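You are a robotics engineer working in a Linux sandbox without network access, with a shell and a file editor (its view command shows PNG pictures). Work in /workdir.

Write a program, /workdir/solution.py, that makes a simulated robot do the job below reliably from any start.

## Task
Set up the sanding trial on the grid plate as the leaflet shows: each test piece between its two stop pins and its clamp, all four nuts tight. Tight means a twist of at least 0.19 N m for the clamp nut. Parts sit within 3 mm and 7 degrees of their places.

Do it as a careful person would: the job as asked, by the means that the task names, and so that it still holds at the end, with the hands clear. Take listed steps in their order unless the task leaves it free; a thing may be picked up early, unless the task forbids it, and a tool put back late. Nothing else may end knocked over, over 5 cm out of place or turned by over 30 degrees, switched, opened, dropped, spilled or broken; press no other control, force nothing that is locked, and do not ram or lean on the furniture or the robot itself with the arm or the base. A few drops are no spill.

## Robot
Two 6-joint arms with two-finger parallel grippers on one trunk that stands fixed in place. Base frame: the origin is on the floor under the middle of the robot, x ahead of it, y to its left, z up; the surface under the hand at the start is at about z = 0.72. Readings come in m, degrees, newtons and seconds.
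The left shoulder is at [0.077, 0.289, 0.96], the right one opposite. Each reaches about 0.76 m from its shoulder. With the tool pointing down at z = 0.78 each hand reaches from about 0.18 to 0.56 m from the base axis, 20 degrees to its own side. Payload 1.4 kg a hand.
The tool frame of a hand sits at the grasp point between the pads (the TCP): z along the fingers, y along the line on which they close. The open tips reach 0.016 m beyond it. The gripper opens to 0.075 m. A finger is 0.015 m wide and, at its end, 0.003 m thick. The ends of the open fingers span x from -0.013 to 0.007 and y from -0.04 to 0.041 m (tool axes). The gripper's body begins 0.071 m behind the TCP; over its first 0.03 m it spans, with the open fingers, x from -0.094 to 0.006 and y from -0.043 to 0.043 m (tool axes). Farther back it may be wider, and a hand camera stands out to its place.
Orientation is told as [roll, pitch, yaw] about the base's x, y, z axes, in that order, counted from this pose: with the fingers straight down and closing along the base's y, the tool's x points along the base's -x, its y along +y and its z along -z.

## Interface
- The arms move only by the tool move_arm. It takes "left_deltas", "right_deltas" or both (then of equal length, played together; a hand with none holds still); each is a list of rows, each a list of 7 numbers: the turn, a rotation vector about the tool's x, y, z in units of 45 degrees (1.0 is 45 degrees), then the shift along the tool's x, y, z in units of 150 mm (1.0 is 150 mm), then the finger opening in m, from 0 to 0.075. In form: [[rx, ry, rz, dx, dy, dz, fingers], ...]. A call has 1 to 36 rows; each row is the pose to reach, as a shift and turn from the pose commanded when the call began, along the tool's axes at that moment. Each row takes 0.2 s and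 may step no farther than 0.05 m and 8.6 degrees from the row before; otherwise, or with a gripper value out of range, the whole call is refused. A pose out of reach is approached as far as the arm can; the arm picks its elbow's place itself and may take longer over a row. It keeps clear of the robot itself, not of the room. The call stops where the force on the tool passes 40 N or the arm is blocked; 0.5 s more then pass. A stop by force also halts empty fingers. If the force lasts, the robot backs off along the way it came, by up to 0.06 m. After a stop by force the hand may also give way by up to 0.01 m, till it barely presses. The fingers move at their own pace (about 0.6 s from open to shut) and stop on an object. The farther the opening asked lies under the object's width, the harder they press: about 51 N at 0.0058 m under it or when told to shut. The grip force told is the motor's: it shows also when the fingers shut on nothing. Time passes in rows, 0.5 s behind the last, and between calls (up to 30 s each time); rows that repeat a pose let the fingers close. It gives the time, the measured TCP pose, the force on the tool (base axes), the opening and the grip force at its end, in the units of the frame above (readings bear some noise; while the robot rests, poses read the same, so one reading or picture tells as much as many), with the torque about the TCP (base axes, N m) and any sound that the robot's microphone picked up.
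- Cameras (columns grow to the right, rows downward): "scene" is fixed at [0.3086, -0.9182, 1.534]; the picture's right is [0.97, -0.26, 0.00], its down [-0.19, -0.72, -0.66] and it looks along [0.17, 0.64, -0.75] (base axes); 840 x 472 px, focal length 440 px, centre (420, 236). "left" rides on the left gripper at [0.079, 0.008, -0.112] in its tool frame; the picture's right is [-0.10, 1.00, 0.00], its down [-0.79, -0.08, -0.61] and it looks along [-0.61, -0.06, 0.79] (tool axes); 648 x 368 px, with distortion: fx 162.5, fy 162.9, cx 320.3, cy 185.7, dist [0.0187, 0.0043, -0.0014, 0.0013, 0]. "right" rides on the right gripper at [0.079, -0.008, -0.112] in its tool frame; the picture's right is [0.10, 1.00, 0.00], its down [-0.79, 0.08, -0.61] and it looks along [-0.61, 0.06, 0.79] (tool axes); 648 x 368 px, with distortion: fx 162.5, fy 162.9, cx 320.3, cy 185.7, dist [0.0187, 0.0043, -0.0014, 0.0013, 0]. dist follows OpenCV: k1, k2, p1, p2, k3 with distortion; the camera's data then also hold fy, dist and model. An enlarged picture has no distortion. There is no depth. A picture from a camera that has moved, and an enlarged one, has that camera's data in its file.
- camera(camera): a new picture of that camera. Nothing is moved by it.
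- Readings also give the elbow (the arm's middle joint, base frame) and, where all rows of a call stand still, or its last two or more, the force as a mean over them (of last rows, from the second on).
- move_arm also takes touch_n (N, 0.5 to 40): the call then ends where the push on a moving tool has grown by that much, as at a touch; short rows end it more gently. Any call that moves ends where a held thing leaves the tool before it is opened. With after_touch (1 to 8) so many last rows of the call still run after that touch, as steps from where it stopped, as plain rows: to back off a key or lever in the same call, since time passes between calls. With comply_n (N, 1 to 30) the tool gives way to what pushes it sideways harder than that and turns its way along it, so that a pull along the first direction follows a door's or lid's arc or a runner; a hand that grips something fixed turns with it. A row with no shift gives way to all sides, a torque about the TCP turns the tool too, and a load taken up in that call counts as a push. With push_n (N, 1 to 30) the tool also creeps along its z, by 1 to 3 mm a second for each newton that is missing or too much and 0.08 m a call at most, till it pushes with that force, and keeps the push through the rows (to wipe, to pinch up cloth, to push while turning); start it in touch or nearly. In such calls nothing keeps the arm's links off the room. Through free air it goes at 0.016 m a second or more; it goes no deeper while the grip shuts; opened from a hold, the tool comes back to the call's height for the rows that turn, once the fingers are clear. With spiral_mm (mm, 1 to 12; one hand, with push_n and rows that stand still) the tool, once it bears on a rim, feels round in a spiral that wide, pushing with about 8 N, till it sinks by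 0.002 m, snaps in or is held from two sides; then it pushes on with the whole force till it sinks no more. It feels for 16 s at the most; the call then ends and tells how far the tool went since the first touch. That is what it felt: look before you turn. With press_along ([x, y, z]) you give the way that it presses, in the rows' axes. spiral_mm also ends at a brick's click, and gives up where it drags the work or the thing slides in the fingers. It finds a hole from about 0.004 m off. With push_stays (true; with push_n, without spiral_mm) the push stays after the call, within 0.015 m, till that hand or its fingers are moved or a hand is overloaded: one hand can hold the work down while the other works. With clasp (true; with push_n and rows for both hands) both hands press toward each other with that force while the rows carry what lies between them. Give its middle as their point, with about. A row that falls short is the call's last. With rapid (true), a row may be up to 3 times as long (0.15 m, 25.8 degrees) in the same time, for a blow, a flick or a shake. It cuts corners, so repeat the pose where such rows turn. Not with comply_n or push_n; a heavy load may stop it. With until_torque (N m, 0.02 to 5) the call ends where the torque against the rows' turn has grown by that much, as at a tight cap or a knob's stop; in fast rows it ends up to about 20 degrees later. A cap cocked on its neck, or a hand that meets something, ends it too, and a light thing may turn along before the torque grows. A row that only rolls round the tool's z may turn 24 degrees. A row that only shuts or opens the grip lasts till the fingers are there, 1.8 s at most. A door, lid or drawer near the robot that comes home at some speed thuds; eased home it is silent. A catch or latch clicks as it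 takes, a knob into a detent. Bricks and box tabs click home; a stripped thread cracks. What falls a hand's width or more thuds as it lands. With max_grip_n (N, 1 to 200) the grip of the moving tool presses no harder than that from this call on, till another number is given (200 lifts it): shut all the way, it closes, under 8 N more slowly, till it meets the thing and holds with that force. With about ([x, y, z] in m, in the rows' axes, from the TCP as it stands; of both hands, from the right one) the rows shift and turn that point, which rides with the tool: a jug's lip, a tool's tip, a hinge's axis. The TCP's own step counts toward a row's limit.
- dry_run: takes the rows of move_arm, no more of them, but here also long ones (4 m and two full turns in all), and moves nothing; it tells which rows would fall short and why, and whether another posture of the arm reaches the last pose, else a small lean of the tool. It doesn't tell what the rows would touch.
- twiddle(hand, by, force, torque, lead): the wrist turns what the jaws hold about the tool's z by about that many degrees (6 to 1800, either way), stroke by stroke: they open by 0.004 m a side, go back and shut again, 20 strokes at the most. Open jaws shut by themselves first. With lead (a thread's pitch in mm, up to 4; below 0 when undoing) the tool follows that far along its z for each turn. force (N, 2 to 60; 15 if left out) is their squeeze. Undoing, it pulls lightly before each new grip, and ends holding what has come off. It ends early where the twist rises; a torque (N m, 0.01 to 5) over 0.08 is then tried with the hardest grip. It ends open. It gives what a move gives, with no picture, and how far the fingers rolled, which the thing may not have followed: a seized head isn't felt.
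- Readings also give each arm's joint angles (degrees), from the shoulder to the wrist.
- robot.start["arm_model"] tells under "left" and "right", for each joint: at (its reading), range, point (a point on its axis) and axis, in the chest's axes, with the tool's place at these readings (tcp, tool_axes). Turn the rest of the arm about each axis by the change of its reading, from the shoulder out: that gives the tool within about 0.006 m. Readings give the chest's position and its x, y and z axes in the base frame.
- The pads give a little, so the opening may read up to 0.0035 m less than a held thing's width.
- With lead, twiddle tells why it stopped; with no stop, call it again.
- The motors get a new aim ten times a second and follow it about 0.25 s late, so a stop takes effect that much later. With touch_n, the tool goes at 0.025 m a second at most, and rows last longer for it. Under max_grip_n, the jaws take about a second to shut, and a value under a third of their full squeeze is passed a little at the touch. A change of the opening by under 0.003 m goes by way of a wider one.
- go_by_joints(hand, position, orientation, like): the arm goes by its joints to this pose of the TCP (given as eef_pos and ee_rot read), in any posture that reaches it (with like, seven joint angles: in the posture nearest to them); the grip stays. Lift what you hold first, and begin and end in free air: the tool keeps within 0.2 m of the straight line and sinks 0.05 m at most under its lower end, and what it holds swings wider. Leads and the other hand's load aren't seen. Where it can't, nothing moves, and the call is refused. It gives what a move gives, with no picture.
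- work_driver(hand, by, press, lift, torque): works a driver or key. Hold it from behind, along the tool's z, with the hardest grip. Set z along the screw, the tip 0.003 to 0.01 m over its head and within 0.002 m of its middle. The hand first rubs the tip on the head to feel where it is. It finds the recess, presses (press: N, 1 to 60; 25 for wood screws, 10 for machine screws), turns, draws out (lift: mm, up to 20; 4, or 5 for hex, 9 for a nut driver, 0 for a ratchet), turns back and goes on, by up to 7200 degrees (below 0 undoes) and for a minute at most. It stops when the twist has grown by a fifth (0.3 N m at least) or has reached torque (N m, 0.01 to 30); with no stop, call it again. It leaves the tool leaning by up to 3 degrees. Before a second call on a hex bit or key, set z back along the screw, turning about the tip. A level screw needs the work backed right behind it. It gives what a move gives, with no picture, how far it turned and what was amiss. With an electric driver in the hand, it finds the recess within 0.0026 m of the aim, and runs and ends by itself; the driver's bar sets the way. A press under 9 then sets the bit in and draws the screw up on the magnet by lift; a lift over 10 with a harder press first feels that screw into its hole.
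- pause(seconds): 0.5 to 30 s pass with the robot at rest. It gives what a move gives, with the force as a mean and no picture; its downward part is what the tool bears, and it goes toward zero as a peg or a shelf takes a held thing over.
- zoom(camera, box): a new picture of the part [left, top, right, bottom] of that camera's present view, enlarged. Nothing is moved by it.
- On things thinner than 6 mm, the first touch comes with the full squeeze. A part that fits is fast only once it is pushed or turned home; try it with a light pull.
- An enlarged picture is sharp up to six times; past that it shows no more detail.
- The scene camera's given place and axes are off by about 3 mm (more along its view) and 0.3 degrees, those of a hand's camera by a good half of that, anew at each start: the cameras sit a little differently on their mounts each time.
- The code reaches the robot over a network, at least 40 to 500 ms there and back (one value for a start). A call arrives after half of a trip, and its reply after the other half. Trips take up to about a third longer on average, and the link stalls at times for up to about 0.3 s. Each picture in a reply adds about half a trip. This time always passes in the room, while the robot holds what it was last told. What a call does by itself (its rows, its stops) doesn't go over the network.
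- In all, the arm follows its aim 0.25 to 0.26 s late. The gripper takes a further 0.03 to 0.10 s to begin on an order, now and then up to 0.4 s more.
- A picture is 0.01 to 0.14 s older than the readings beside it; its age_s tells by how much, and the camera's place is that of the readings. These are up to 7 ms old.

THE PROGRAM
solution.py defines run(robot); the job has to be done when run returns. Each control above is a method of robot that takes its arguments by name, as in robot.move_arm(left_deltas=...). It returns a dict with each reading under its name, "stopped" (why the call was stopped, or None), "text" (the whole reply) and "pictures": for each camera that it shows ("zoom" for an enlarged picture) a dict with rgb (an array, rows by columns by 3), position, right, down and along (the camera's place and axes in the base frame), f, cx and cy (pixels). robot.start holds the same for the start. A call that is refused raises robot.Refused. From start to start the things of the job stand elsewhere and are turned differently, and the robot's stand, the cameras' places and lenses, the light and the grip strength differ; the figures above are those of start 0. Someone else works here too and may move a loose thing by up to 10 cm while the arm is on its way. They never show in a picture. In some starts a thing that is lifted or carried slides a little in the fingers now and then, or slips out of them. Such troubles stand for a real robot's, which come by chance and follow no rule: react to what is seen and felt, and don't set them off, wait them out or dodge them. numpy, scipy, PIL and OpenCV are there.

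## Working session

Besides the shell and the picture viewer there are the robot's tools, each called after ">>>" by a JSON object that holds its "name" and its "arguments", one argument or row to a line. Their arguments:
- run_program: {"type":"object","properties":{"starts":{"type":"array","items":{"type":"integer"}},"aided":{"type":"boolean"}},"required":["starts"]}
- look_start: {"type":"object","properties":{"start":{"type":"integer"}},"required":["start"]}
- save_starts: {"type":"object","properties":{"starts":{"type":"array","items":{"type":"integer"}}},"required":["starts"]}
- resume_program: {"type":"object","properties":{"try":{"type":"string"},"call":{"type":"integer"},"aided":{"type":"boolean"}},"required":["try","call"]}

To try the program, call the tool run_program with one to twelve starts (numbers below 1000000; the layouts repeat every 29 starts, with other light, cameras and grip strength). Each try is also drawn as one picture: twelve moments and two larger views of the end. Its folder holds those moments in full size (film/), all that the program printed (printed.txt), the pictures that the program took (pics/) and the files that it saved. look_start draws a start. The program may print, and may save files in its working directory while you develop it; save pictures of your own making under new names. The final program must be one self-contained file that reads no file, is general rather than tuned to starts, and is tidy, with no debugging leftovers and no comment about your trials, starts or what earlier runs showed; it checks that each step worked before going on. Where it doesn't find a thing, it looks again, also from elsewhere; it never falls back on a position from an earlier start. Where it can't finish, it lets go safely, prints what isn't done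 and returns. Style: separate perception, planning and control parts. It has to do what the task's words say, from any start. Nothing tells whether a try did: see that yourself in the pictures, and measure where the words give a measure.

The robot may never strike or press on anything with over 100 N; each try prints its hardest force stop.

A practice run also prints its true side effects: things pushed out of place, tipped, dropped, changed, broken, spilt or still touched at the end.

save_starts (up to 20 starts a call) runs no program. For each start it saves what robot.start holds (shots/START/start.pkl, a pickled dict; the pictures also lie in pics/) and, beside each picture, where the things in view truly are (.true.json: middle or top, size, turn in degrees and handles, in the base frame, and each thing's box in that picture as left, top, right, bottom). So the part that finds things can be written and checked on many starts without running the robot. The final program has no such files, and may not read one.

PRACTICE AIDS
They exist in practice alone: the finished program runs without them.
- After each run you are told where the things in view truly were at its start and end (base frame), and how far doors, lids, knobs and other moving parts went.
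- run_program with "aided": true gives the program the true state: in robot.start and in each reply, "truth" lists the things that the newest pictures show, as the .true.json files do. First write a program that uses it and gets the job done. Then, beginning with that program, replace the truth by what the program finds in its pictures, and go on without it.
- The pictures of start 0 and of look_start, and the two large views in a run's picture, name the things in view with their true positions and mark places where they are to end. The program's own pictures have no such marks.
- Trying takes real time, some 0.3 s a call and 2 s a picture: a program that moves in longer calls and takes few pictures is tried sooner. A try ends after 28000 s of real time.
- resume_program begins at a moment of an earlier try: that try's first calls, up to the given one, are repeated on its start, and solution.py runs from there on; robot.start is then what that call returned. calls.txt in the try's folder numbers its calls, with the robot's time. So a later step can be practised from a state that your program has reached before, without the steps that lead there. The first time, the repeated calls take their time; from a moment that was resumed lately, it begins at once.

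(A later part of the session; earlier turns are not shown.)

```bash
cd /workdir && cat src/1_geometry.py src/2_parts.py src/4_planning.py
```

```text
"""Sets up the sanding trial on the grid plate.

All places are kept in the plate's frame: the origin is the middle hole of row 1, x runs
from the studs to the holes, y to the left and z up from the plate's face. The joint
readings only tell roughly where a hand is, so each hand camera keeps measuring its own
pose against the plate, and every grasp and every fit is lined up by sight.
"""
import copy
import itertools
from dataclasses import dataclass, replace

import cv2
import numpy as np
from scipy.spatial.transform import Rotation

MM = 0.001
DEG = np.pi / 180


# ======================================================================================
# Geometry
# ======================================================================================

def rot(vector):
    return cv2.Rodrigues(np.asarray(vector, float))[0]


def rotvec(matrix):
    return Rotation.from_matrix(matrix[:3, :3]).as_rotvec()


def frame(position=(0, 0, 0), axes=np.eye(3)):
    pose = np.eye(4)
    pose[:3, :3], pose[:3, 3] = axes, position
    return pose


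def level(x, y, z, yaw=0.0):
    return frame((x, y, z), rot((0, 0, yaw)))


def inv(pose):
    return frame(-pose[:3, :3].T @ pose[:3, 3], pose[:3, :3].T)


def apply(pose, points):
    return np.asarray(points, float) @ pose[:3, :3].T + pose[:3, 3]


def shifted(pose, x=0.0, y=0.0, z=0.0):
    return frame((x, y, z)) @ pose


def slid(pose, eye, height):
    """A pose moved along the line of sight to a height."""
    ray = (pose - eye)[:3, 3]
    return shifted(pose, *ray * (height - pose[2, 3]) / ray[2])


def nudge(twist, pivot):
    """The motion that turns by twist[3:] about the pivot and then shifts by twist[:3]."""
    turn = rot(twist[3:6])
    return frame(pivot + twist[:3] - turn @ pivot, turn)


def twist_between(start, end, pivot):
    motion = end @ inv(start)
    return np.r_[apply(motion, pivot) - pivot, rotvec(motion)]


def twist_map(pose, pivot):
    """Turns small motions along and about a pose's own axes into twists about the pivot."""
    axes = pose[:3, :3]
    lever = np.cross(axes.T, pivot - pose[:3, 3]).T
    return np.block([[axes, lever], [np.zeros((3, 3)), axes]])


def distance(a, b):
    return np.linalg.norm(a[:2, 3] - b[:2, 3])


def yaw_of(pose):
    return np.arctan2(-pose[0, 1], pose[1, 1])


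def lean_of(pose):
    return np.arccos(np.clip(pose[2, 2], -1, 1))


def wrap(angle, period=2 * np.pi):
    return (angle + period / 2) % period - period / 2


def tool_axes(yaw, tilt):
    """Fingers down with the camera behind them, tilted tips forward and turned by yaw."""
    return rot((0, 0, yaw)) @ rot((0, -tilt, 0)) @ np.diag([-1.0, 1.0, -1.0])


def prism(outline, bottom, top):
    return np.array([(x, y, z) for z in (bottom, top) for x, y in outline]) * MM


def box(length, width, bottom, top):
    return prism([(i * length / 2, j * width / 2) for i in (-1, 1) for j in (-1, 1)], bottom, top)


def cylinder(diameter, bottom, top):
    turns = np.arange(32) * np.pi / 16
    return prism(np.c_[np.cos(turns), np.sin(turns)] * diameter / 2, bottom, top)


# ======================================================================================
# The parts, and where the leaflet puts them
# ======================================================================================

@dataclass(frozen=True, eq=False)
class Kind:
    """A sort of part: convex solids in its own frame, and how to tell it and to hold it."""
    name: str
    colour: str
    solids: tuple
    symmetry: float = 0.0      # smallest turn that leaves it looking the same; 0 if round
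    holds: tuple = ()          # a point between the pads, the line on which they close and the width, in mm
    mass: float = 0.03
    faces: tuple = ()          # further outlines that show, each with the colour inside it
    leans: tuple = (0,)        # the angles, in degrees, at which it can rest on a level

    @property
    def vivid(self):
        return self.colour not in ("black", "grey")

    @property
    def corners(self):
        return np.concatenate(self.solids)

    @property
    def size(self):
        return np.ptp(self.corners, axis=0)

    @property
    def middle(self):
        return self.corners.min(0) + self.size / 2

    def resting(self, axes=np.eye(3)):
        """Its pose when it touches a level, so turned, with its middle over the origin."""
        return frame((*-(axes @ self.middle)[:2], -(self.corners @ axes[2]).min()), axes)

    @property
    def rests(self):
        return [self.resting(rot((0, lean * DEG, 0))) for lean in self.leans]


@dataclass(eq=False)
class Thing:
    kind: Kind
    pose: np.ndarray
    score: float = 1.0         # how well it matched when it was last seen
    seated: bool = False       # whether its stem is out of sight in a hole
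    askew: bool = False        # whether it has fallen so that it leans or lies on something

    @property
    def solids(self):
        return [apply(self.pose, solid) for solid in self.kind.solids[:1 if self.seated else None]]

    @property
    def corners(self):
        return np.concatenate(self.solids)

    @property
    def middle(self):
        return apply(self.pose, self.kind.middle)

    @property
    def upright(self):
        return lean_of(self.pose) < 20 * DEG and not self.askew

    @property
    def needs_righting(self):
        """Whether it has to be laid flat first, since no exact hold on it can be had."""
        return self.askew and self.kind.symmetry > 0

    @property
    def symmetry(self):
        return self.kind.symmetry or (0.0 if abs(self.pose[2, 2]) > 0.94 else 2 * np.pi)

    def turned_from(self, pose):
        return wrap(yaw_of(self.pose) - yaw_of(pose), self.symmetry) if self.symmetry else 0.0


def test_piece(name, colour, length, mass):
    holds = [((0, 0, 13), (0, 1, 0), 50), ((0, 0, 13), (1, 0, 0), length)]
    bevelled = np.r_[box(length, 48.4, 0.8, 27.2), box(length - 1.6, 50, 0.8, 27.2), box(length - 1.6, 48.4, 0, 28)]
    return Kind(name + " test piece", colour, (bevelled,), np.pi, tuple(hold for hold in holds if hold[2] < 70), mass)


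def round_holds(height, width):
    return tuple(((0, 0, height), (np.cos(a), np.sin(a), 0), width) for a in np.arange(0, 180, 15) * DEG)


BEECH = test_piece("beech", "wood", 132, 0.13)
PRIMED = test_piece("primed", "grey", 100, 0.15)
BRASS = test_piece("brass", "yellow", 36, 0.42)
LACQUERED = test_piece("lacquered", "red", 68, 0.1)
PIN = Kind("stop pin", "black", (np.r_[cylinder(12.9, 0, 15.2), cylinder(11.4, 0, 16)],
                                 np.r_[cylinder(7.9, -10, 0), cylinder(4.5, -12, 0)]),
           holds=round_holds(9.5, 13), leans=(90,))
CLAMP_OUTLINE = [(-14.9, -10.8), (23.8, -17.8), (32.6, -17.8), (32.6, 17.8), (23.8, 17.8), (-14.9, 10.8)]
CLAMP = Kind("clamp", "blue", (prism(CLAMP_OUTLINE, 0, 10),), 2 * np.pi,
             (((-7, 0, 6), (0, 1, 0), 27), ((3, 0, 6), (0, 1, 0), 31), ((26, 0, 6), (0, 1, 0), 36),
              ((9.5, 0, 6), (1, 0, 0), 49)), 0.06,
             ((prism(CLAMP_OUTLINE, 10, 10), "blue"), (cylinder(9, 9.4, 9.4), "not blue")))
NUT = Kind("nut", "black", (np.r_[cylinder(25, 4.8, 15), cylinder(23.5, 4.8, 15.6)], cylinder(16, 0, 4.8)),
           holds=round_holds(9.5, 25), leans=(0, 47, 90))
RACK = Kind("pin rack", "wood", (box(80, 160, 0, 21),), np.pi)
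RACK_SEATS = [level(x * MM, y * MM, RACK.size[2]) for x in (-20, 20) for y in (60, 20, -20, -60)]

TABLE_HEIGHT = 0.72
TABLE = -16 * MM
PITCH = 32 * MM
PLATE_NEAR, PLATE_FAR, PLATE_SIDE = -110.2 * MM, 118.2 * MM, 184.4 * MM
PLATE = Kind("grid plate", "steel", (box(228.4, 368.8, -16, 0) + (4 * MM, 0, 0),))
HOLES = np.array([(row * PITCH, column * PITCH, -0.6 * MM) for row in range(4) for column in range(-5, 6)])
LETTERS = np.array([(-98.1, 116.3, 0), (-97.8, 21, 0), (-97.8, -74.6, 0), (-98.1, -171.4, 0)]) * MM
STUD = Kind("stud", "steel", (cylinder(8, 0, 20),))
STUD_X = -77.9 * MM

# Each station's letter, its middle line, the row of its pins and its test piece.
STATIONS = (("A", 4.5 * PITCH, 4, BEECH), ("B", 1.5 * PITCH, 3, PRIMED),
            ("C", -1.5 * PITCH, 1, BRASS), ("D", -4.5 * PITCH, 2, LACQUERED))
PIECES = tuple(piece for *_, piece in STATIONS)
STUD_FEET = np.array([(STUD_X, y, 0) for _, y, _, _ in STATIONS])


@dataclass(frozen=True, eq=False)
class Step:
    letter: str
    kind: Kind
    place: np.ndarray


def leaflet_steps():
    """All that is to be done, in the leaflet's order."""
    pins, pieces, clamps, nuts = [], [], [], []
    for letter, y, row, piece in STATIONS:
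        x = (row - 1) * PITCH
        pins += [Step(letter, PIN, level(x, y + side * PITCH / 2, 0)) for side in (1, -1)]
        pieces.append(Step(letter, piece, level(x - (PIN.size[0] + piece.size[0]) / 2, y, 0)))
        clamps.append(Step(letter, CLAMP, level(STUD_X, y, 0)))
        nuts.append(Step(letter, NUT, level(STUD_X, y, CLAMP.size[2])))
    return pins + pieces + clamps + nuts


# ======================================================================================
# Planning
# ======================================================================================

JOINTS = [0, 1, 3, 4, 5, 6]
TRUNK = np.array([0.156, 0.434, 0.841])     # how far the robot's body reaches ahead, aside and up


class Chain:
    """An arm's kinematics as its joints read, in the base frame."""

    def __init__(self, model, chest):
        self.at = np.array(model["at"])[JOINTS] * DEG
        self.limits = np.array(model["range"])[JOINTS] * DEG
        self.limits[2] = 21 * DEG, 160 * DEG
        self.points = apply(chest, np.array(model["point"])[JOINTS])
        self.axes = np.array(model["axis"])[JOINTS] @ chest[:3, :3].T
        self.axes /= np.linalg.norm(self.axes, axis=1)[:, None]
        self.tool = chest @ frame(model["tcp"], Rotation.from_matrix(np.array(model["tool_axes"]).T).as_matrix())
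        self.shoulder = self.points[0]
        wrist = self.points[5] + self.axes[5] * ((self.points[4] - self.points[5]) @ self.axes[5])
        self.wrist = np.r_[apply(inv(self.tool), wrist), 1]
        self.lengths = np.linalg.norm(np.diff(np.r_[self.points[1:4], [wrist]], axis=0), axis=1)
        self.posture = self._posture(self.tool)
        self.signs = np.sign(np.diag([self._posture(self.forward(self.at + turn)[0]) - self.posture
                                      for turn in np.eye(6) * DEG]))

    def forward(self, angles):
        """The tool's pose, and a point on each joint's axis with its direction."""
        pose, points, axes = np.eye(4), [], []
        for point, axis, angle in zip(self.points, self.axes, angles - self.at):
            points.append(apply(pose, point))
            axes.append(pose[:3, :3] @ axis)
            pose = pose @ nudge(np.r_[0, 0, 0, axis * angle], point)
        return pose @ self.tool, np.array(points), np.array(axes)

    def _posture(self, tools):
        upper, fore, hand = self.lengths
        x, y, z = np.moveaxis((tools @ self.wrist)[..., :3] - self.shoulder, -1, 0)
        bearing = np.arctan2(y, x)
        outward, across = (np.stack([np.cos(a), np.sin(a), 0 * a], -1) for a in (bearing, bearing + np.pi / 2))
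        fingers = tools[..., :3, 2]
        pitch = np.arctan2((fingers * outward).sum(-1), -fingers[..., 2])
        out = np.hypot(x, y) - np.linalg.norm((self.points[1] - self.shoulder)[:2]) - hand * np.sin(pitch)
        up = z - (self.points[1] - self.shoulder)[2] + hand * np.cos(pitch)
        stretch = (out ** 2 + up ** 2 - upper ** 2 - fore ** 2) / (2 * upper * fore)
        elbow = np.arccos(np.clip(stretch, -1, np.cos(8 * DEG)))
        lift = np.arctan2(out, up) - np.arctan2(fore * np.sin(elbow), upper + fore * np.cos(elbow))
        swing = np.arccos(np.clip((fingers * across).sum(-1), -1, 1))
        roll = np.arctan2((tools[..., :3, 0] * across).sum(-1), (tools[..., :3, 1] * across).sum(-1))
        return np.stack([bearing, lift, elbow, -pitch - lift - elbow, swing, roll], -1)

    def solve(self, tools):
        """The joint angles, elbow up, for one tool pose or many."""
        return self.at + self.signs * (self._posture(tools) - self.posture)

    def torques(self, angles, load):
        """What each joint bears of the arm's weight and of a load in the hand."""
        pose, points, axes = self.forward(angles)
        masses = np.array([1.4, 1.0, 0.45, 0.4, 0.7, load])
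        centres = np.r_[(points[1:3] + points[2:4]) / 2, points[4:6], apply(pose, [(-0.03, 0, -0.1), (0, 0, 0.01)])]
        moments = np.cross(centres - points[:, None], (0, 0, -9.81)) * np.triu(np.tile(masses, (6, 1)), -1)[..., None]
        return (moments.sum(1) * axes).sum(1)

    def room(self, tools):
        """Roughly how far the hand and its camera stay from the robot's body."""
        balls = np.array([(80, 0, -108, 31), (48, 0, -132, 54), (-36, 0, -64, 77), (-87, 0, -50, 51)]) * MM
        centres = balls[:, :3] @ tools[..., :3, :3].swapaxes(-1, -2) + tools[..., None, :3, 3]
        return (np.linalg.norm(np.maximum(np.abs(centres) - TRUNK, 0), axis=-1) - balls[:, 3]).min(-1)

    def margin(self, angles):
        """How far the joints stay from their limits; below zero where a pose is out of reach."""
        return np.minimum(angles - self.limits[:, 0], self.limits[:, 1] - angles).min(-1)


class Calibration:
    """A Kalman filter for where a hand truly is, in the plate's frame, when its joints read so.

    The state holds the plate's place in the base frame, the tilt of the robot's stand, the
    tool's offset on the wrist and, for each joint, a zero error, its sag under the arm's
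    weight, its play and what is left over at the present posture.
    """
    PLATE, TILT, TOOL, ZERO, SAG, PLAY, REST = np.split(np.arange(36), [4, 6, 12, 18, 24, 30])
    REST_SPREAD = np.array([0.07, 0.05, 0.04, 0.1, 0.08, 0.07]) * DEG

    def __init__(self, chain, angles, plate=np.eye(4), wrist=(0, 0)):
        self.chain, self.angles, self.sides, self.load = chain, angles, np.zeros(6), 0.0
        self.state = np.zeros(36)
        self.state[self.ZERO[3:5]] = wrist
        self.state[self.PLATE] = *plate[:3, 3], yaw_of(plate)
        self.state[self.SAG] = np.array([0, 0.05, 0.05, 0.3, 0.3, 0]) * DEG
        self.state[self.PLAY] = np.array([-0.14, 0, 0, 0, 0, 0]) * DEG
        self.spread = np.diag(np.r_[
            0.03, 0.03, 0.003, 5 * DEG, [0.8 * DEG] * 2, [1.5 * MM] * 3, [0.7 * DEG] * 3,
            np.array([1, 1, 1.5, 3, 3, 3]) * DEG,
            np.array([0.01, 0.1, 0.2, 0.5, 0.8, 0.01]) * DEG, np.array([0.05, 0.01, 0.01, 0.2, 0.1, 0.05]) * DEG,
            self.REST_SPREAD] ** 2)

    @property
    def plate(self):
        return nudge(np.r_[0, 0, 0, -self.state[self.TILT], 0], self.chain.shoulder) @ level(*self.state[self.PLATE])

    def _sides_at(self, angles):
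        return np.clip(self.sides + (angles - self.angles) / (0.15 * DEG), -1, 1)

    def _kept_at(self, angles):
        turns = np.abs(angles - self.angles)
        return np.exp(-turns / (3 * DEG) - turns.max() / (30 * DEG) - 0.05)

    def _model(self, angles):
        """The motion from the read pose to the true one, and its slopes at the tool."""
< truncated lines 364-386 >
...ep, keep)
        self.spread[self.REST, self.REST] += self.REST_SPREAD ** 2 * (1 - keep[self.REST] ** 2)

    def true_pose(self, read):
        return self._model(self.angles)[0] @ read

    def doubt(self):
        """The spread of the true pose, as a twist about the tool."""
        slopes = self._model(self.angles)[1]
        return slopes @ self.spread @ slopes.T

    def reading_for(self, goal):
        """The pose that is read with the tool nearest to the goal, its joint angles, and how far it stays off."""
        angles = self.angles
        for _ in range(3):
            wanted = inv(self._model(angles)[0]) @ goal
            angles = np.clip(self.chain.solve(wanted), *self.chain.limits.T)
        read = self.chain.forward(angles)[0]
        return read, angles, np.linalg.norm((read - wanted)[:3, 3])

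    def rough_angles(self, goals):
        return self.chain.solve(self.plate @ goals) - self.state[self.ZERO]

    def learn(self, read, seen, spread):
        """Takes in that the tool is at seen, within spread, with the present estimate already counted in."""
        slopes, before = self._model(self.angles)[1], self.doubt()
        gain = self.spread @ slopes.T @ np.linalg.inv(before)
        for _ in range(3):
            pose = self.true_pose(read)
            self.state += gain @ twist_between(pose, seen, pose[:3, 3])
        self.spread = self.spread - gain @ (before - spread) @ gain.T
        self.spread = (self.spread + self.spread.T) / 2


class Drive:
    """Keeps track of the pose that an arm's motors aim at, which leads the arm by its friction and its load."""
    FRICTION = np.array([0.15, 0.04, 0.06, 0.22, 0.21, 0.18]) * DEG
    FRICTION_PER_TORQUE = np.array([0, 0.04, 0.025, 0, 0, 0]) * DEG
    STIFFNESS = np.array([80, 80, 80, 10, 10, 10])
    SMALLEST_TURN = np.array([0.08, 0.1, 0.25, 0.25, 0.2, 0.2]) * DEG

    def __init__(self, chain, read):
        self.chain, self.aim, self.sides = chain, read, np.zeros(6)

    def lead(self, angles, load):
        torques = self.chain.torques(angles, load)
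        sag = (torques - self.chain.torques(angles, 0.0)) / self.STIFFNESS
        return self.sides * (self.FRICTION + self.FRICTION_PER_TORQUE * np.abs(torques)) - sag

    def aims(self, angles, poses, load):
        """The aims that take the arm from these joint angles through the read poses."""
        aims = []
        for pose in poses:
            before, angles = angles, self.chain.solve(pose)
            self.sides = np.clip(self.sides + (angles - before) / self.SMALLEST_TURN, -1, 1)
            aims.append(self.chain.forward(angles + self.lead(angles, load))[0])
        return aims

    def revise(self, angles, load, trust):
        """Corrects the aim, by a share, from where the arm has come to rest in free air."""
        known = self.chain.solve(self.aim)
        self.aim = self.chain.forward(known + trust * (angles + self.lead(angles, load) - known))[0]


OPEN = 0.075
TRAVEL = 40 * MM                    # fingertips and loads clear everything at this height over the plate
PAD = np.array([0, 0, 11.5 * MM])   # the spot between the pads that takes hold, in the tool's frame
BODY_CORNERS = np.array([(-94, -50, -71), (-94, 50, -71), (6, -60, -71), (6, 60, -71), (103, 0, -122)]) * MM


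@dataclass(eq=False)
class Grasp:
    tool: np.ndarray        # the tool's pose in the thing's frame
    width: float
    opening: float


@dataclass(eq=False)
class Leg:
    """One arm takes a thing with one grasp to a place: its final one, or one to change the grasp."""
    arm: object
    thing: Thing
    grasp: Grasp
    place: np.ndarray
    final: bool


def holds_on(thing):
    """Where a thing can be held as it lies: points between the pads, each with a line to close on and the width."""
    if not thing.needs_righting:
        return [(apply(thing.pose, np.array(point) * MM), thing.pose[:3, :3] @ line, width * MM)
                for point, line, width in thing.kind.holds]
    holds = []
    for axis in sorted(thing.pose[:3, :3].T, key=lambda axis: abs(axis[2]))[:2]:
        along = np.r_[axis[:2], 0] / np.hypot(*axis[:2])
        across = np.cross((0, 0, 1), along)
        span = (thing.corners - thing.middle) @ across
        centre = thing.middle + across * (span.max() + span.min()) / 2
        length = np.ptp(thing.corners @ axis)
        holds += [(centre + axis * share * length, across, np.ptp(span)) for share in (0, -0.2, 0.2)]
    return [hold for hold in holds if hold[2] < OPEN - 6 * MM]


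def grasps_for(thing, slack):
    """The ways to take a thing from above as it lies, with the fingers so much wider than it."""
    floor = thing.corners[:, 2].min()
    grasps = []
    for point, across, width in holds_on(thing):
        for side in (1, -1) if abs(across[2]) < 0.3 else ():
            for tilt in np.r_[-40:30:10 if thing.kind.symmetry or thing.upright else 5, 30:51:5] * DEG:
                axes = tool_axes(np.arctan2(-side * across[0], side * across[1]), tilt)
                tool = frame(point - axes @ PAD, axes)
                tool[2, 3] += max(0, floor + 2 * MM - lowest(tool))
                grasps.append(Grasp(inv(thing.pose) @ tool, width, min(OPEN, width + slack)))
    return grasps


def lowest(tools, load=np.zeros((0, 3))):
    """The height of the lowest point of the fingertips and of a load, given in the tool's frame."""
    points = np.r_[np.array([(-6, 0, 16), (6, 0, 16)]) * MM, load]
    return (tools[..., 2, :3] @ points.T).min(-1) + tools[..., 2, 3]


def hand_points(width, opening):
    """Points on the fingers, both shut on a width and open, the gripper's body and the camera, in the tool's frame."""
    points = []
    for z in (15.5, 8, 0, -6, -13, -18, -24, -30, -38, -46, -55):
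        front, thickness = (np.interp(z, FINGER[:, 0], FINGER[:, k]) for k in (1, 2))
        for side in (-1, 1):
            points += [(x, side * (opening / 2 / MM + thickness), z) for x in np.linspace(front, 6, 3 if z >= 0 else 4)]
            points += [(x, side * width / 2 / MM, z) for x in (front, 6)]
    half_body = max(43, opening / 2 / MM + 25)
    points += [(x, y, -71) for x in np.linspace(-94, 6, 6) for y in np.linspace(-1, 1, 6) * half_body]
    points += [(x, y, z) for x, z in ((69, -120), (89, -104), (103, -122)) for y in (-21, 0, 21)]
    return np.array(points) * MM


def clearance(tools, width, opening, things):
    """The room around the hand at each of the tool poses; room above a thing counts threefold."""
    hand = hand_points(width, opening)
    points = hand @ tools[:, :3, :3].transpose(0, 2, 1) + tools[:, None, :3, 3]
    gaps = 3 * (points[..., 2] - TABLE)
    for thing in things:
        axes = rot((0, 0, yaw_of(thing.pose)))
        corners = thing.corners @ axes
        low, high = corners.min(0), corners.max(0)
        apart = np.abs(points - thing.middle)[..., :2].max(-1)
        close = (points[..., 2] < high[2] + 0.01) & (apart < thing.kind.size.max() + 0.02)
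        local = points[close] @ axes
        beside = np.linalg.norm(np.maximum(np.maximum(low - local, local - high), 0)[:, :2], axis=1)
        gaps[close] = np.minimum(gaps[close], np.maximum(beside, 3 * (local[:, 2] - high[2])))
    return (gaps - 0.07 * (16 * MM - hand[:, 2])).min(1)


def has_room(tool, width, opening, things, overlap):
    return clearance(tool[None], width, opening, things)[0] >= -overlap


def efforts(arm, bench, thing, poses, grasps, most_tilt=60 * DEG):
    """How awkward each grasp is for an arm with the thing at each pose; infinite where it cannot be done."""
    tools = np.array(poses)[:, None] @ np.array([grasp.tool for grasp in grasps])
    raised = tools.copy()
    raised[..., 2, 3] += TRAVEL - np.array([Thing(thing.kind, pose).corners[:, 2].min() for pose in poses])[:, None]
    angles = arm.calibration.rough_angles(tools)
    margin = np.minimum(arm.chain.margin(angles), arm.chain.margin(arm.calibration.rough_angles(raised))) / DEG
    cost = np.where(margin > 4, (np.maximum(18 - margin, 0) / 10) ** 2, np.inf)
    cost += (np.maximum(50 * DEG - angles[..., 2], 0) / (11 * DEG)) ** 2
    cost += 0.3 * (angles[..., 5] / (90 * DEG)) ** 2 + 0.3 * ((angles[..., 4] - 90 * DEG) / (30 * DEG)) ** 2
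    cost += np.minimum((np.maximum(25 * MM - arm.chain.room(arm.calibration.plate @ tools), 0) / (15 * MM)) ** 2, 6)
    eyes = (arm.calibration.plate @ tools @ arm.mount)[..., :2, 3]
    cost += 6 * (np.abs(eyes) < TRUNK[:2] + 12 * MM).all(-1)
    cost += [(np.linalg.norm((apply(grasp.tool, PAD) - thing.kind.middle)[:2]) / (25 * MM)) ** 2 for grasp in grasps]
    tilts = np.arccos(np.clip(-tools[..., 2, 2], -1, 1))
    cost += np.where(tilts < most_tilt, 2 * (tilts / most_tilt) ** 2, np.inf)
    corners = BODY_CORNERS @ tools[..., :3, :3].swapaxes(-1, -2) + tools[..., None, :3, 3]
    leaflet = bench.leaflet_height(corners)
    cost += np.clip((leaflet + 0.03 - corners[..., 2]) * (leaflet > TABLE) / 0.015, 0, 6).max(-1)
    for width, opening in {(grasp.width, grasp.opening) for grasp in grasps}:
        chosen = np.isfinite(cost) & [grasp.width == width for grasp in grasps]
        room = clearance(tools[chosen], width, opening, bench.around(thing)) / MM
        cost[chosen] += np.where(room > 1, (np.maximum(6 - room, 0) / 3) ** 2, np.inf)
    return cost


def pose_to_leave(thing):
    """How to set a held thing on a level: flat or as it is; if it needs righting, so that it drops flat."""
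    lean = lean_of(thing.pose)
    kept = min(lean, 40 * DEG) if thing.needs_righting else lean * (not thing.upright)
    hinge = np.cross(thing.pose[:3, 2], (0, 0, 1))
    return thing.kind.resting(rot(hinge * (lean - kept) / max(np.sin(lean), 1e-9)) @ thing.pose[:3, :3])


def free_places(bench, thing, goal, rest):
    """Poses like rest on bare table, between where a thing is and where it goes, to put it down for a while."""
    radius = np.linalg.norm(thing.kind.size[:2]) / 2 + 12 * MM
    free = bench.bare | (np.linalg.norm((bench.spots - thing.middle)[..., :2], axis=-1) < radius + 0.02)
    room = (cv2.distanceTransform(free.astype(np.uint8), cv2.DIST_L2, 5) - 0.5) * CELL
    outlines = [cv2.convexHull(other.corners[:, :2].astype(np.float32)) for other in bench.around(thing)]
    spots = [(x, y) for x, y, _ in bench.spots[::2, ::2][room[::2, ::2] > radius]
             if all(cv2.pointPolygonTest(outline, (x, y), True) < -radius for outline in outlines)]
    spots.sort(key=lambda spot: np.linalg.norm(spot - thing.middle[:2]) + np.linalg.norm(spot - goal[:2, 3]))
    return [level(x, y, TABLE, yaw * DEG) @ rest for x, y in spots[:24:2] + spots[24:200:8]
            for yaw in range(0, 360, 30)]


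def plan_legs(arms, bench, thing, goal, slack, tried):
    """The first legs of the ways to bring a thing to its goal: the easiest first, and those like a tried one later."""
    kind, grasps = thing.kind, grasps_for(thing, slack)
    goals = [goal @ level(0, 0, 0, yaw) for yaw in np.arange(0, 2 * np.pi - 1e-6, kind.symmetry or 15 * DEG)]

    def costs_at(places, grasps, most_tilt=60 * DEG):
        return np.array([efforts(arm, bench, thing, places, grasps, most_tilt) for arm in arms])

    def fitting(grasps):
        return costs_at(goals, grasps, (25 if kind in (NUT, CLAMP) else 60) * DEG)

    def likeness(grasp, other):
        return np.exp(-np.sum((twist_between(other.tool, grasp.tool, np.zeros(3))[3:] / (15 * DEG)) ** 2))

    def ranked(costs, places, finals):
        for index in np.argsort(costs, axis=None)[:150]:
            a, p, g = np.unravel_index(index, costs.shape)
            if np.isfinite(costs[a, p, g]):
                dbg(quiet=("      leg", arms[a].side, "final" if p < finals else pp(places[p]), "cost", round(costs[a, p, g], 1), "tilts", [round(np.arctan2(-T[2, 0], -T[2, 2]) / DEG) for T in (thing.pose @ grasps[g].tool, places[p] @ grasps[g].tool)], "yaws", round(yaw_of(thing.pose @ grasps[g].tool) / DEG), round(yaw_of(places[p] @ grasps[g].tool) / DEG), "width", round(grasps[g].width / MM), round(grasps[g].opening / MM)))
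                yield Leg(arms[a], thing, grasps[g], places[p], p < finals)

    if not grasps:
        return
    take = costs_at([thing.pose], grasps) + [[[1.2 * sum(likeness(grasp, leg.grasp) for leg in tried if leg.arm is arm)
                                               for grasp in grasps]] for arm in arms]
    usable = np.isfinite(take).any((0, 1))
    grasps, take = [grasp for grasp, kept in zip(grasps, usable) if kept], take[..., usable]
    if not grasps:
        return
    direct = take + fitting(grasps) + np.where(thing.needs_righting, np.inf, 0)
    easy = direct < (np.inf if thing.seated else 4)
    yield from ranked(np.where(easy, direct, np.inf), goals, len(goals))
    costs, places = [np.where(easy, np.inf, direct)], list(goals)
    rests = kind.rests[:1] + [rest for rest in kind.rests[1:] if lean_of(rest) < lean_of(thing.pose) + 20 * DEG]
    for rest in [pose_to_leave(thing)] if thing.needs_righting else rests:
        spots = free_places(bench, thing, goal, rest)
        next_grasps = grasps_for(Thing(kind, rest, askew=thing.needs_righting), slack)
        fit = fitting(next_grasps).min(1, keepdims=True)
        usable = np.isfinite(fit).any((0, 1))
        onward = np.full(len(spots), 15 + lean_of(rest) / (10 * DEG))
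        if usable.any():
            again = costs_at(spots, [grasp for grasp, kept in zip(next_grasps, usable) if kept])
            onward = np.minimum(onward, (again + fit[..., usable]).min((0, 2)))
        way = np.array([distance(spot, thing.pose) + distance(spot, goal) for spot in spots])
        detour = way - distance(thing.pose, goal)
        costs.append(take + costs_at(spots, grasps) + (onward + 3 + 5 * detour)[:, None])
        places += spots
    yield from ranked(np.concatenate(costs, 1), places, len(goals))


def nut_hold(tilt):
    """The tool's pose on a nut that is to be turned."""
    return frame(tool_axes(0, tilt) @ -PAD + (0, 0, 10.5 * MM), tool_axes(0, tilt))


def turning_range(arm, place, tool):
    """The widest run of a nut's turns, clockwise, that an arm can follow with the tool so placed on it."""
    turns = yaw_of(arm.facing(place[:3, 3], 0, 0)) - yaw_of(place @ tool) + np.arange(140, -141, -5) * DEG
    easy = arm.is_easy(np.array([place @ level(0, 0, 0, turn) @ tool for turn in turns]))
    runs = np.split(np.arange(len(turns)), np.flatnonzero(np.diff(easy)) + 1)
    longest = max(runs, key=lambda run: easy[run].sum())
    return turns[longest[easy[longest]]]


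def ways_to_turn(arms, place):
    """Each arm with each hold on a nut, the ones with long strokes and upright fingers first."""
    def merit(arm, tilt):
        return len(turning_range(arm, place, nut_hold(tilt))) + 8 * (not arm.parked) - abs(tilt) / (2 * DEG)

    ways = [(arm, tilt * DEG) for arm in arms for tilt in (0, -10, -20, 10, 20)]
    return [(arm, nut_hold(tilt)) for arm, tilt in sorted(ways, key=lambda way: -merit(*way))]
```

```bash
cd /workdir && cat src/5_control.py
```

```text
# ======================================================================================
# Control
# ======================================================================================

class Trouble(Exception):
    """A step did not work out."""


class Missing(Trouble):
    """A thing is nowhere to be found."""


class Lost(Trouble):
    """A thing has got away, near the pose that it last had."""

    def __init__(self, thing, how):
        super().__init__(f"the {thing.kind.name} {how}")
        self.thing = thing


class Arm:
    """One arm with its gripper and camera. Poses are true poses in the plate's frame."""

    def __init__(self, robot, side):
        start = robot.start
        self.robot, self.side = robot, side
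        self.chain = Chain(start["arm_model"][side], frame(start["chest position"], np.array(start["chest axes"]).T))
        self.outward = 1 if side == "left" else -1
        self.grip = OPEN
        self.held = self.hold = self.calibration = None     # hold is the tool's pose in the held thing's frame
        self._note(start)
        self.calibration = Calibration(self.chain, self.angles)
        self.drive = Drive(self.chain, self.read)
        picture = start["pictures"][side]
        self.gains = colour_cast(picture["rgb"])
        self.wide = View(picture, self.gains)
        self.mount = inv(self.read) @ self.wide.pose
        self.mounted = self.ready = self.parked = False

    # ---- readings

    def _note(self, reply):
        side = self.side
        turn = Rotation.from_euler("xyz", reply[side + "_ee_rot"], degrees=True).as_matrix()
        self.read = frame(reply[side + "_eef_pos"], turn @ tool_axes(0, 0))
        self.opening = reply[side + "_opening"]
        self.torque = np.array(reply[side + "_wrist_torque"])
        self.angles = self.chain.solve(self.read)
        if self.calibration:
            self.calibration.follow(self.angles)
        if self.held:
            self.held.pose = self.pose @ inv(self.hold)
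        return reply

    @property
    def pose(self):
        return self.calibration.true_pose(self.read)

    @property
    def load(self):
        """The corners of the held thing in the tool's frame."""
        return apply(inv(self.hold), self.held.kind.corners) if self.held else np.zeros((0, 3))

    def in_base(self, x, y, z, yaw=0, tilt=0):
        return inv(self.calibration.plate) @ frame((x, y, z), tool_axes(yaw * DEG, tilt * DEG))

    @property
    def shoulder(self):
        return apply(inv(self.calibration.plate), self.chain.shoulder)

    def facing(self, point, turn, tilt):
        """The tool at a point, with the camera looking away from the shoulder but for a turn."""
        x, y, _ = point - self.shoulder
        return frame(point, tool_axes(np.arctan2(y, x) + turn, tilt))

    def is_easy(self, tools):
        return ((self.chain.margin(self.calibration.rough_angles(tools)) > 7 * DEG)
                & (self.chain.room(self.calibration.plate @ tools) > 5 * MM))

    # ---- moving

    def _rows(self, base, poses):
        rows, last = [], np.zeros(3)
        for step in inv(base) @ np.array(poses):
            turn = rotvec(step)
            long_way = turn * (1 - 2 * np.pi / max(np.linalg.norm(turn), 1e-9))
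            last = min(turn, long_way, key=lambda way: np.linalg.norm(way - last))
            rows.append([*(last / (45 * DEG)).tolist(), *(step[:3, 3] / 0.15).tolist(), float(self.grip)])
        return rows

    def _send(self, aims, **options):
        """Sends the motors through these aims, in rows that are short enough."""
        starts = [self.drive.aim] + aims[:-1]
        aims = [row for start, end in zip(starts, aims) for row in self._line(start, end, 0.048, 8.3 * DEG)]
        self.parked = False
        while aims:
            batch, aims = aims[:36], aims[36:]
            rows = self._rows(self.drive.aim, batch)
            reply = self._note(self.robot.move_arm(**{self.side + "_deltas": rows}, **options))
            self.drive.aim = batch[-1]
            stop = reply["stopped"] or ""
            if stop:
                self.drive.aim = self.read
            if self.held and ("left the tool" in stop or self.opening < 3 * MM):
                thing, self.held = self.held, None
                self.let_go()
                raise Lost(thing, "slipped out of the fingers")
            if "torque grew" in stop:
                return
            if stop:
                raise Trouble(f"the {self.side} arm was {stop}")
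            if any("out of reach" in key for key in reply):
                self.drive.revise(self.angles, self.calibration.load, 1.0)
                raise Trouble(f"the {self.side} arm fell short")

    def _line(self, start, end, step, turn=7.6 * DEG):
        twist = twist_between(start, end, start[:3, 3])
        count = int(np.ceil(max(np.linalg.norm(twist[:3]) / step, np.linalg.norm(twist[3:]) / turn, 1e-6)))
        return [nudge(twist * (k + 1) / count, start[:3, 3]) @ start for k in range(count)]

    def _swing(self, start, angles, end, end_angles):
        """Read poses along a joint motion, kept off the robot's body.

        The lowest point follows a straight ramp, so that a load cannot fall far; an empty hand arches over it.
        """
        shares = np.linspace(0, 1, 121)
        poses = [self.chain.forward(angles + share * (end_angles - angles))[0] for share in shares]
        heights = np.linspace(lowest(start, self.load), lowest(end, self.load), len(shares))
        if not self.held:
            heights += np.minimum(12 * MM, 0.5 * distance(start, end) * np.minimum(shares, 1 - shares))
        rooms = np.minimum(self.chain.room(start) + 0.15 * shares, self.chain.room(end) + 0.15 * (1 - shares))
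        path = [start]
        for k, (share, pose) in enumerate(zip(shares, poses)):
            pose[2, 3] += heights[k] - lowest(pose, self.load)
            pose[0, 3] += 1.3 * max(0, min(rooms[k], 30 * MM) - self.chain.room(pose))
            gap = twist_between(path[-1], pose, path[-1][:3, 3])
            pace = 0.5 if len(path) == 1 or share > 0.93 else 1.0
            if k and (np.linalg.norm(gap[:3]) > 0.04 * pace or np.linalg.norm(gap[3:]) > 7.5 * DEG * pace):
                path.append(poses[k - 1])
        return path[1:] + self._line(path[-1], end, 0.04)

    def _path(self, goals, step, within):
        """Read poses through the goals, within a distance: straight to near ones, by the joints to far ones."""
        poses, last, angles = [], self.read, self.angles
        for goal in goals:
            read, next_angles, short = self.calibration.reading_for(goal)
            if short > within:
                raise Trouble(f"the {self.side} hand cannot reach {np.round(goal[:3, 3], 3)}")
            far = distance(last, read) > 0.06 or np.abs(next_angles - angles)[[0, 5]].max() > 25 * DEG
            poses += self._swing(last, angles, read, next_angles) if far else self._line(last, read, step)
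            last, angles = read, next_angles
        return poses

    def move(self, *goals, grip=None, step=0.015, within=4 * MM, touching=False, **options):
        """Goes through the goals. With touching, something may hold the hand back on the way."""
        self.grip = self.grip if grip is None else grip
        start, poses = self.read, self._path(goals, step, within)
        self._send(self.drive.aims(self.angles, poses + poses[-1:], self.calibration.load), **options)
        if not touching:
            way, miss = (np.linalg.norm((pose - poses[-1])[:3, 3]) for pose in (start, self.read))
            self.drive.revise(self.angles, self.calibration.load, min(1.0, 0.35 + way / 0.3 + (miss / (10 * MM)) ** 2))
        dbg("         move miss", tw(twist_between(poses[-1], self.read, poses[-1][:3, 3])), "way", round(np.linalg.norm((start - poses[-1])[:3, 3]) / MM), self.force)

    def settle(self, goal, within):
        """Goes to a near goal, and tries again while the joints' friction keeps the hand off it."""
        for _ in range(4):
            self.move(goal, step=6 * MM)
            dbg("      settle", tw(twist_between(self.pose, goal, self.pose[:3, 3])), self.force)
            if np.linalg.norm((self.pose - goal)[:3, 3]) < within:
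                break

    def raised(self, pose):
        return shifted(pose, z=max(0, TRAVEL - lowest(pose, self.load)))

    def rise(self):
        if lowest(self.pose, self.load) < TRAVEL - 8 * MM:
            self.move(shifted(self.pose, z=8 * MM), self.raised(self.pose), step=8 * MM, within=np.inf)

    def travel(self, goal, grip=None):
        """Rises clear of everything and goes to the goal, or to a clear height above it."""
        self.rise()
        self.move(self.raised(goal), grip=grip, within=10 * MM)

    def can_reach(self, *goals):
        """Asks the robot whether the arm gets through these poses without meeting itself."""
        try:
            poses = self._path(goals, 0.1, 2 * MM)
        except Trouble:
            return False
        poses = poses[::-1][::int(np.ceil(len(poses) / 36))][::-1]
        try:
            reply = self.robot.dry_run(**{self.side + "_deltas": self._rows(self.drive.aim, poses)})
        except self.robot.Refused:
            return True
        return not any("fall short" in key for key in reply)

    def park(self):
        if not self.parked:
            self.travel(self.in_base(0.24, 0.54 * self.outward, 0.9, 35 * self.outward))
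            self.parked = True

        self.grip = opening
        self._send([self.drive.aim] * 2)

    def take(self, thing, hold):
        self.held, self.hold, self.calibration.load = thing, hold, thing.kind.mass
        thing.pose = self.pose @ inv(hold)

    def let_go(self, room=10 * MM, push=0.0):
        """Stops bearing down and carrying first, so that the arm does not spring away as the fingers open."""
        self.calibration.load = 0.0
        if self.held:
            self.held, self.drive.sides = None, np.zeros(6)
            rest = self.read @ inv(self.pose) @ shifted(self.pose, x=push)
            self._send(self.drive.aims(self.angles, [rest] * 2, 0.0))
        if self.grip == 0:
            self.set_grip(min(OPEN, self.opening + room))

    # ---- looking

    def look(self, at=None, zoom=1.0):
        """A picture from the hand camera, enlarged about a point if asked."""
        self.wide.pose = self.pose @ self.mount
        if zoom > 1:
            size = np.array(self.wide.hidden.shape[::-1])
            half = size / zoom / 2
            middle = np.clip(self.wide.pixels(at), half, size - half)
            corners = np.round(np.r_[middle - half, middle + half]).astype(int).tolist()
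            picture = self.robot.zoom(camera=self.side, box=corners)["pictures"]["zoom"]
        else:
            picture = self.robot.camera(camera=self.side)["pictures"][self.side]
        view = View(picture, self.gains)
        view.pose = self.pose @ self.mount
        body = box(100, 130, -100, -58) + (-0.044, 0, 0)
        view.hide([apply(self.pose, solid) for solid in finger_solids(self.opening) + [body]])
        return view

    def look_closely(self, thing):
        """An enlarged picture that a thing fills well, with some room around it."""
        self.wide.pose = self.pose @ self.mount
        pixels = self.wide.pixels(thing.corners)
        extent = np.ptp(pixels, axis=0) + 0.03 * self.wide.scale(thing.middle)
        return self.look(thing.middle, min(6.0, (self.wide.hidden.shape[::-1] / extent).min()))

    def fix_mount(self):
        """Finds how the camera sits on the hand from the outline of the fingers, unless that is known."""
        if self.mounted:
            return
        tool = self.pose
        view = self.look(tool[:3, 3], 2.2)
        view.hidden[:] = 0
        view.hide([apply(tool, box(120, 160, -100, -45) + (-0.05, 0, 0))])
        fingers = [apply(tool, solid) for solid in finger_solids(self.opening)]
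        prior = np.diag([3 * MM] * 3 + [0.2 * DEG] * 3) ** 2
        fit = fit_solids(view, [(fingers, "shade")], 5 * MM, prior, view.pose[:3, 3])
        if fit.edges > 0.5:
            self.mount, self.mounted = inv(tool) @ inv(nudge(fit.twist, view.pose[:3, 3])) @ view.pose, True
        dbg("   mount", pp(self.mount), round(fit.edges, 2))

    def guess_plate(self, view):
        """Starts the calibration anew, with the error of the wrist that makes the plate look most like itself."""
        guesses = []
        for wrist in itertools.product(np.arange(-7.5, 8, 2.5) * DEG, repeat=2):
            self.calibration = Calibration(self.chain, self.angles, wrist=wrist)
            view.pose = self.pose @ self.mount
            match, plate = find_plate(view)
            guesses.append((match - np.sum(np.square(wrist)) * 2, plate, wrist))
        match, plate, wrist = max(guesses, key=lambda guess: guess[0])
        dbg("   plate at", round(match, 2), plate is not None and pp(plate), np.array(wrist) / DEG)
        if match > 0.9:
            self.calibration = Calibration(self.chain, self.angles, plate, wrist)
            view.pose = self.pose @ self.mount
        return match > 0.9

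    def fix_on_plate(self, view, bench):
        """Corrects the hand's pose by what the picture shows of the plate."""
        pivot = self.pose[:3, 3]
        things = bench.studs + bench.placed + bench.loose + [self.held] * bool(self.held)
        fit = fit_plate(view, things, [t for t in bench.placed if t.kind is CLAMP], self.calibration.doubt(), pivot)
        dbg("      plate", tw(fit.twist), "sd", tw(np.sqrt(np.diag(fit.spread)))[:3], round(fit.edges, 2), fit.spots)
        clear = fit.spots >= 14 and fit.edges > 0.45
        if not (clear or self.ready and (fit.spots >= 5 or fit.edges > 0.5 and surface_at(pivot) > TABLE)):
            return False
        self.calibration.learn(self.read, inv(nudge(fit.twist, pivot)) @ self.pose, fit.spread)
        view.pose = self.pose @ self.mount
        if self.held:
            self.held.pose = self.pose @ inv(self.hold)
        return True
```

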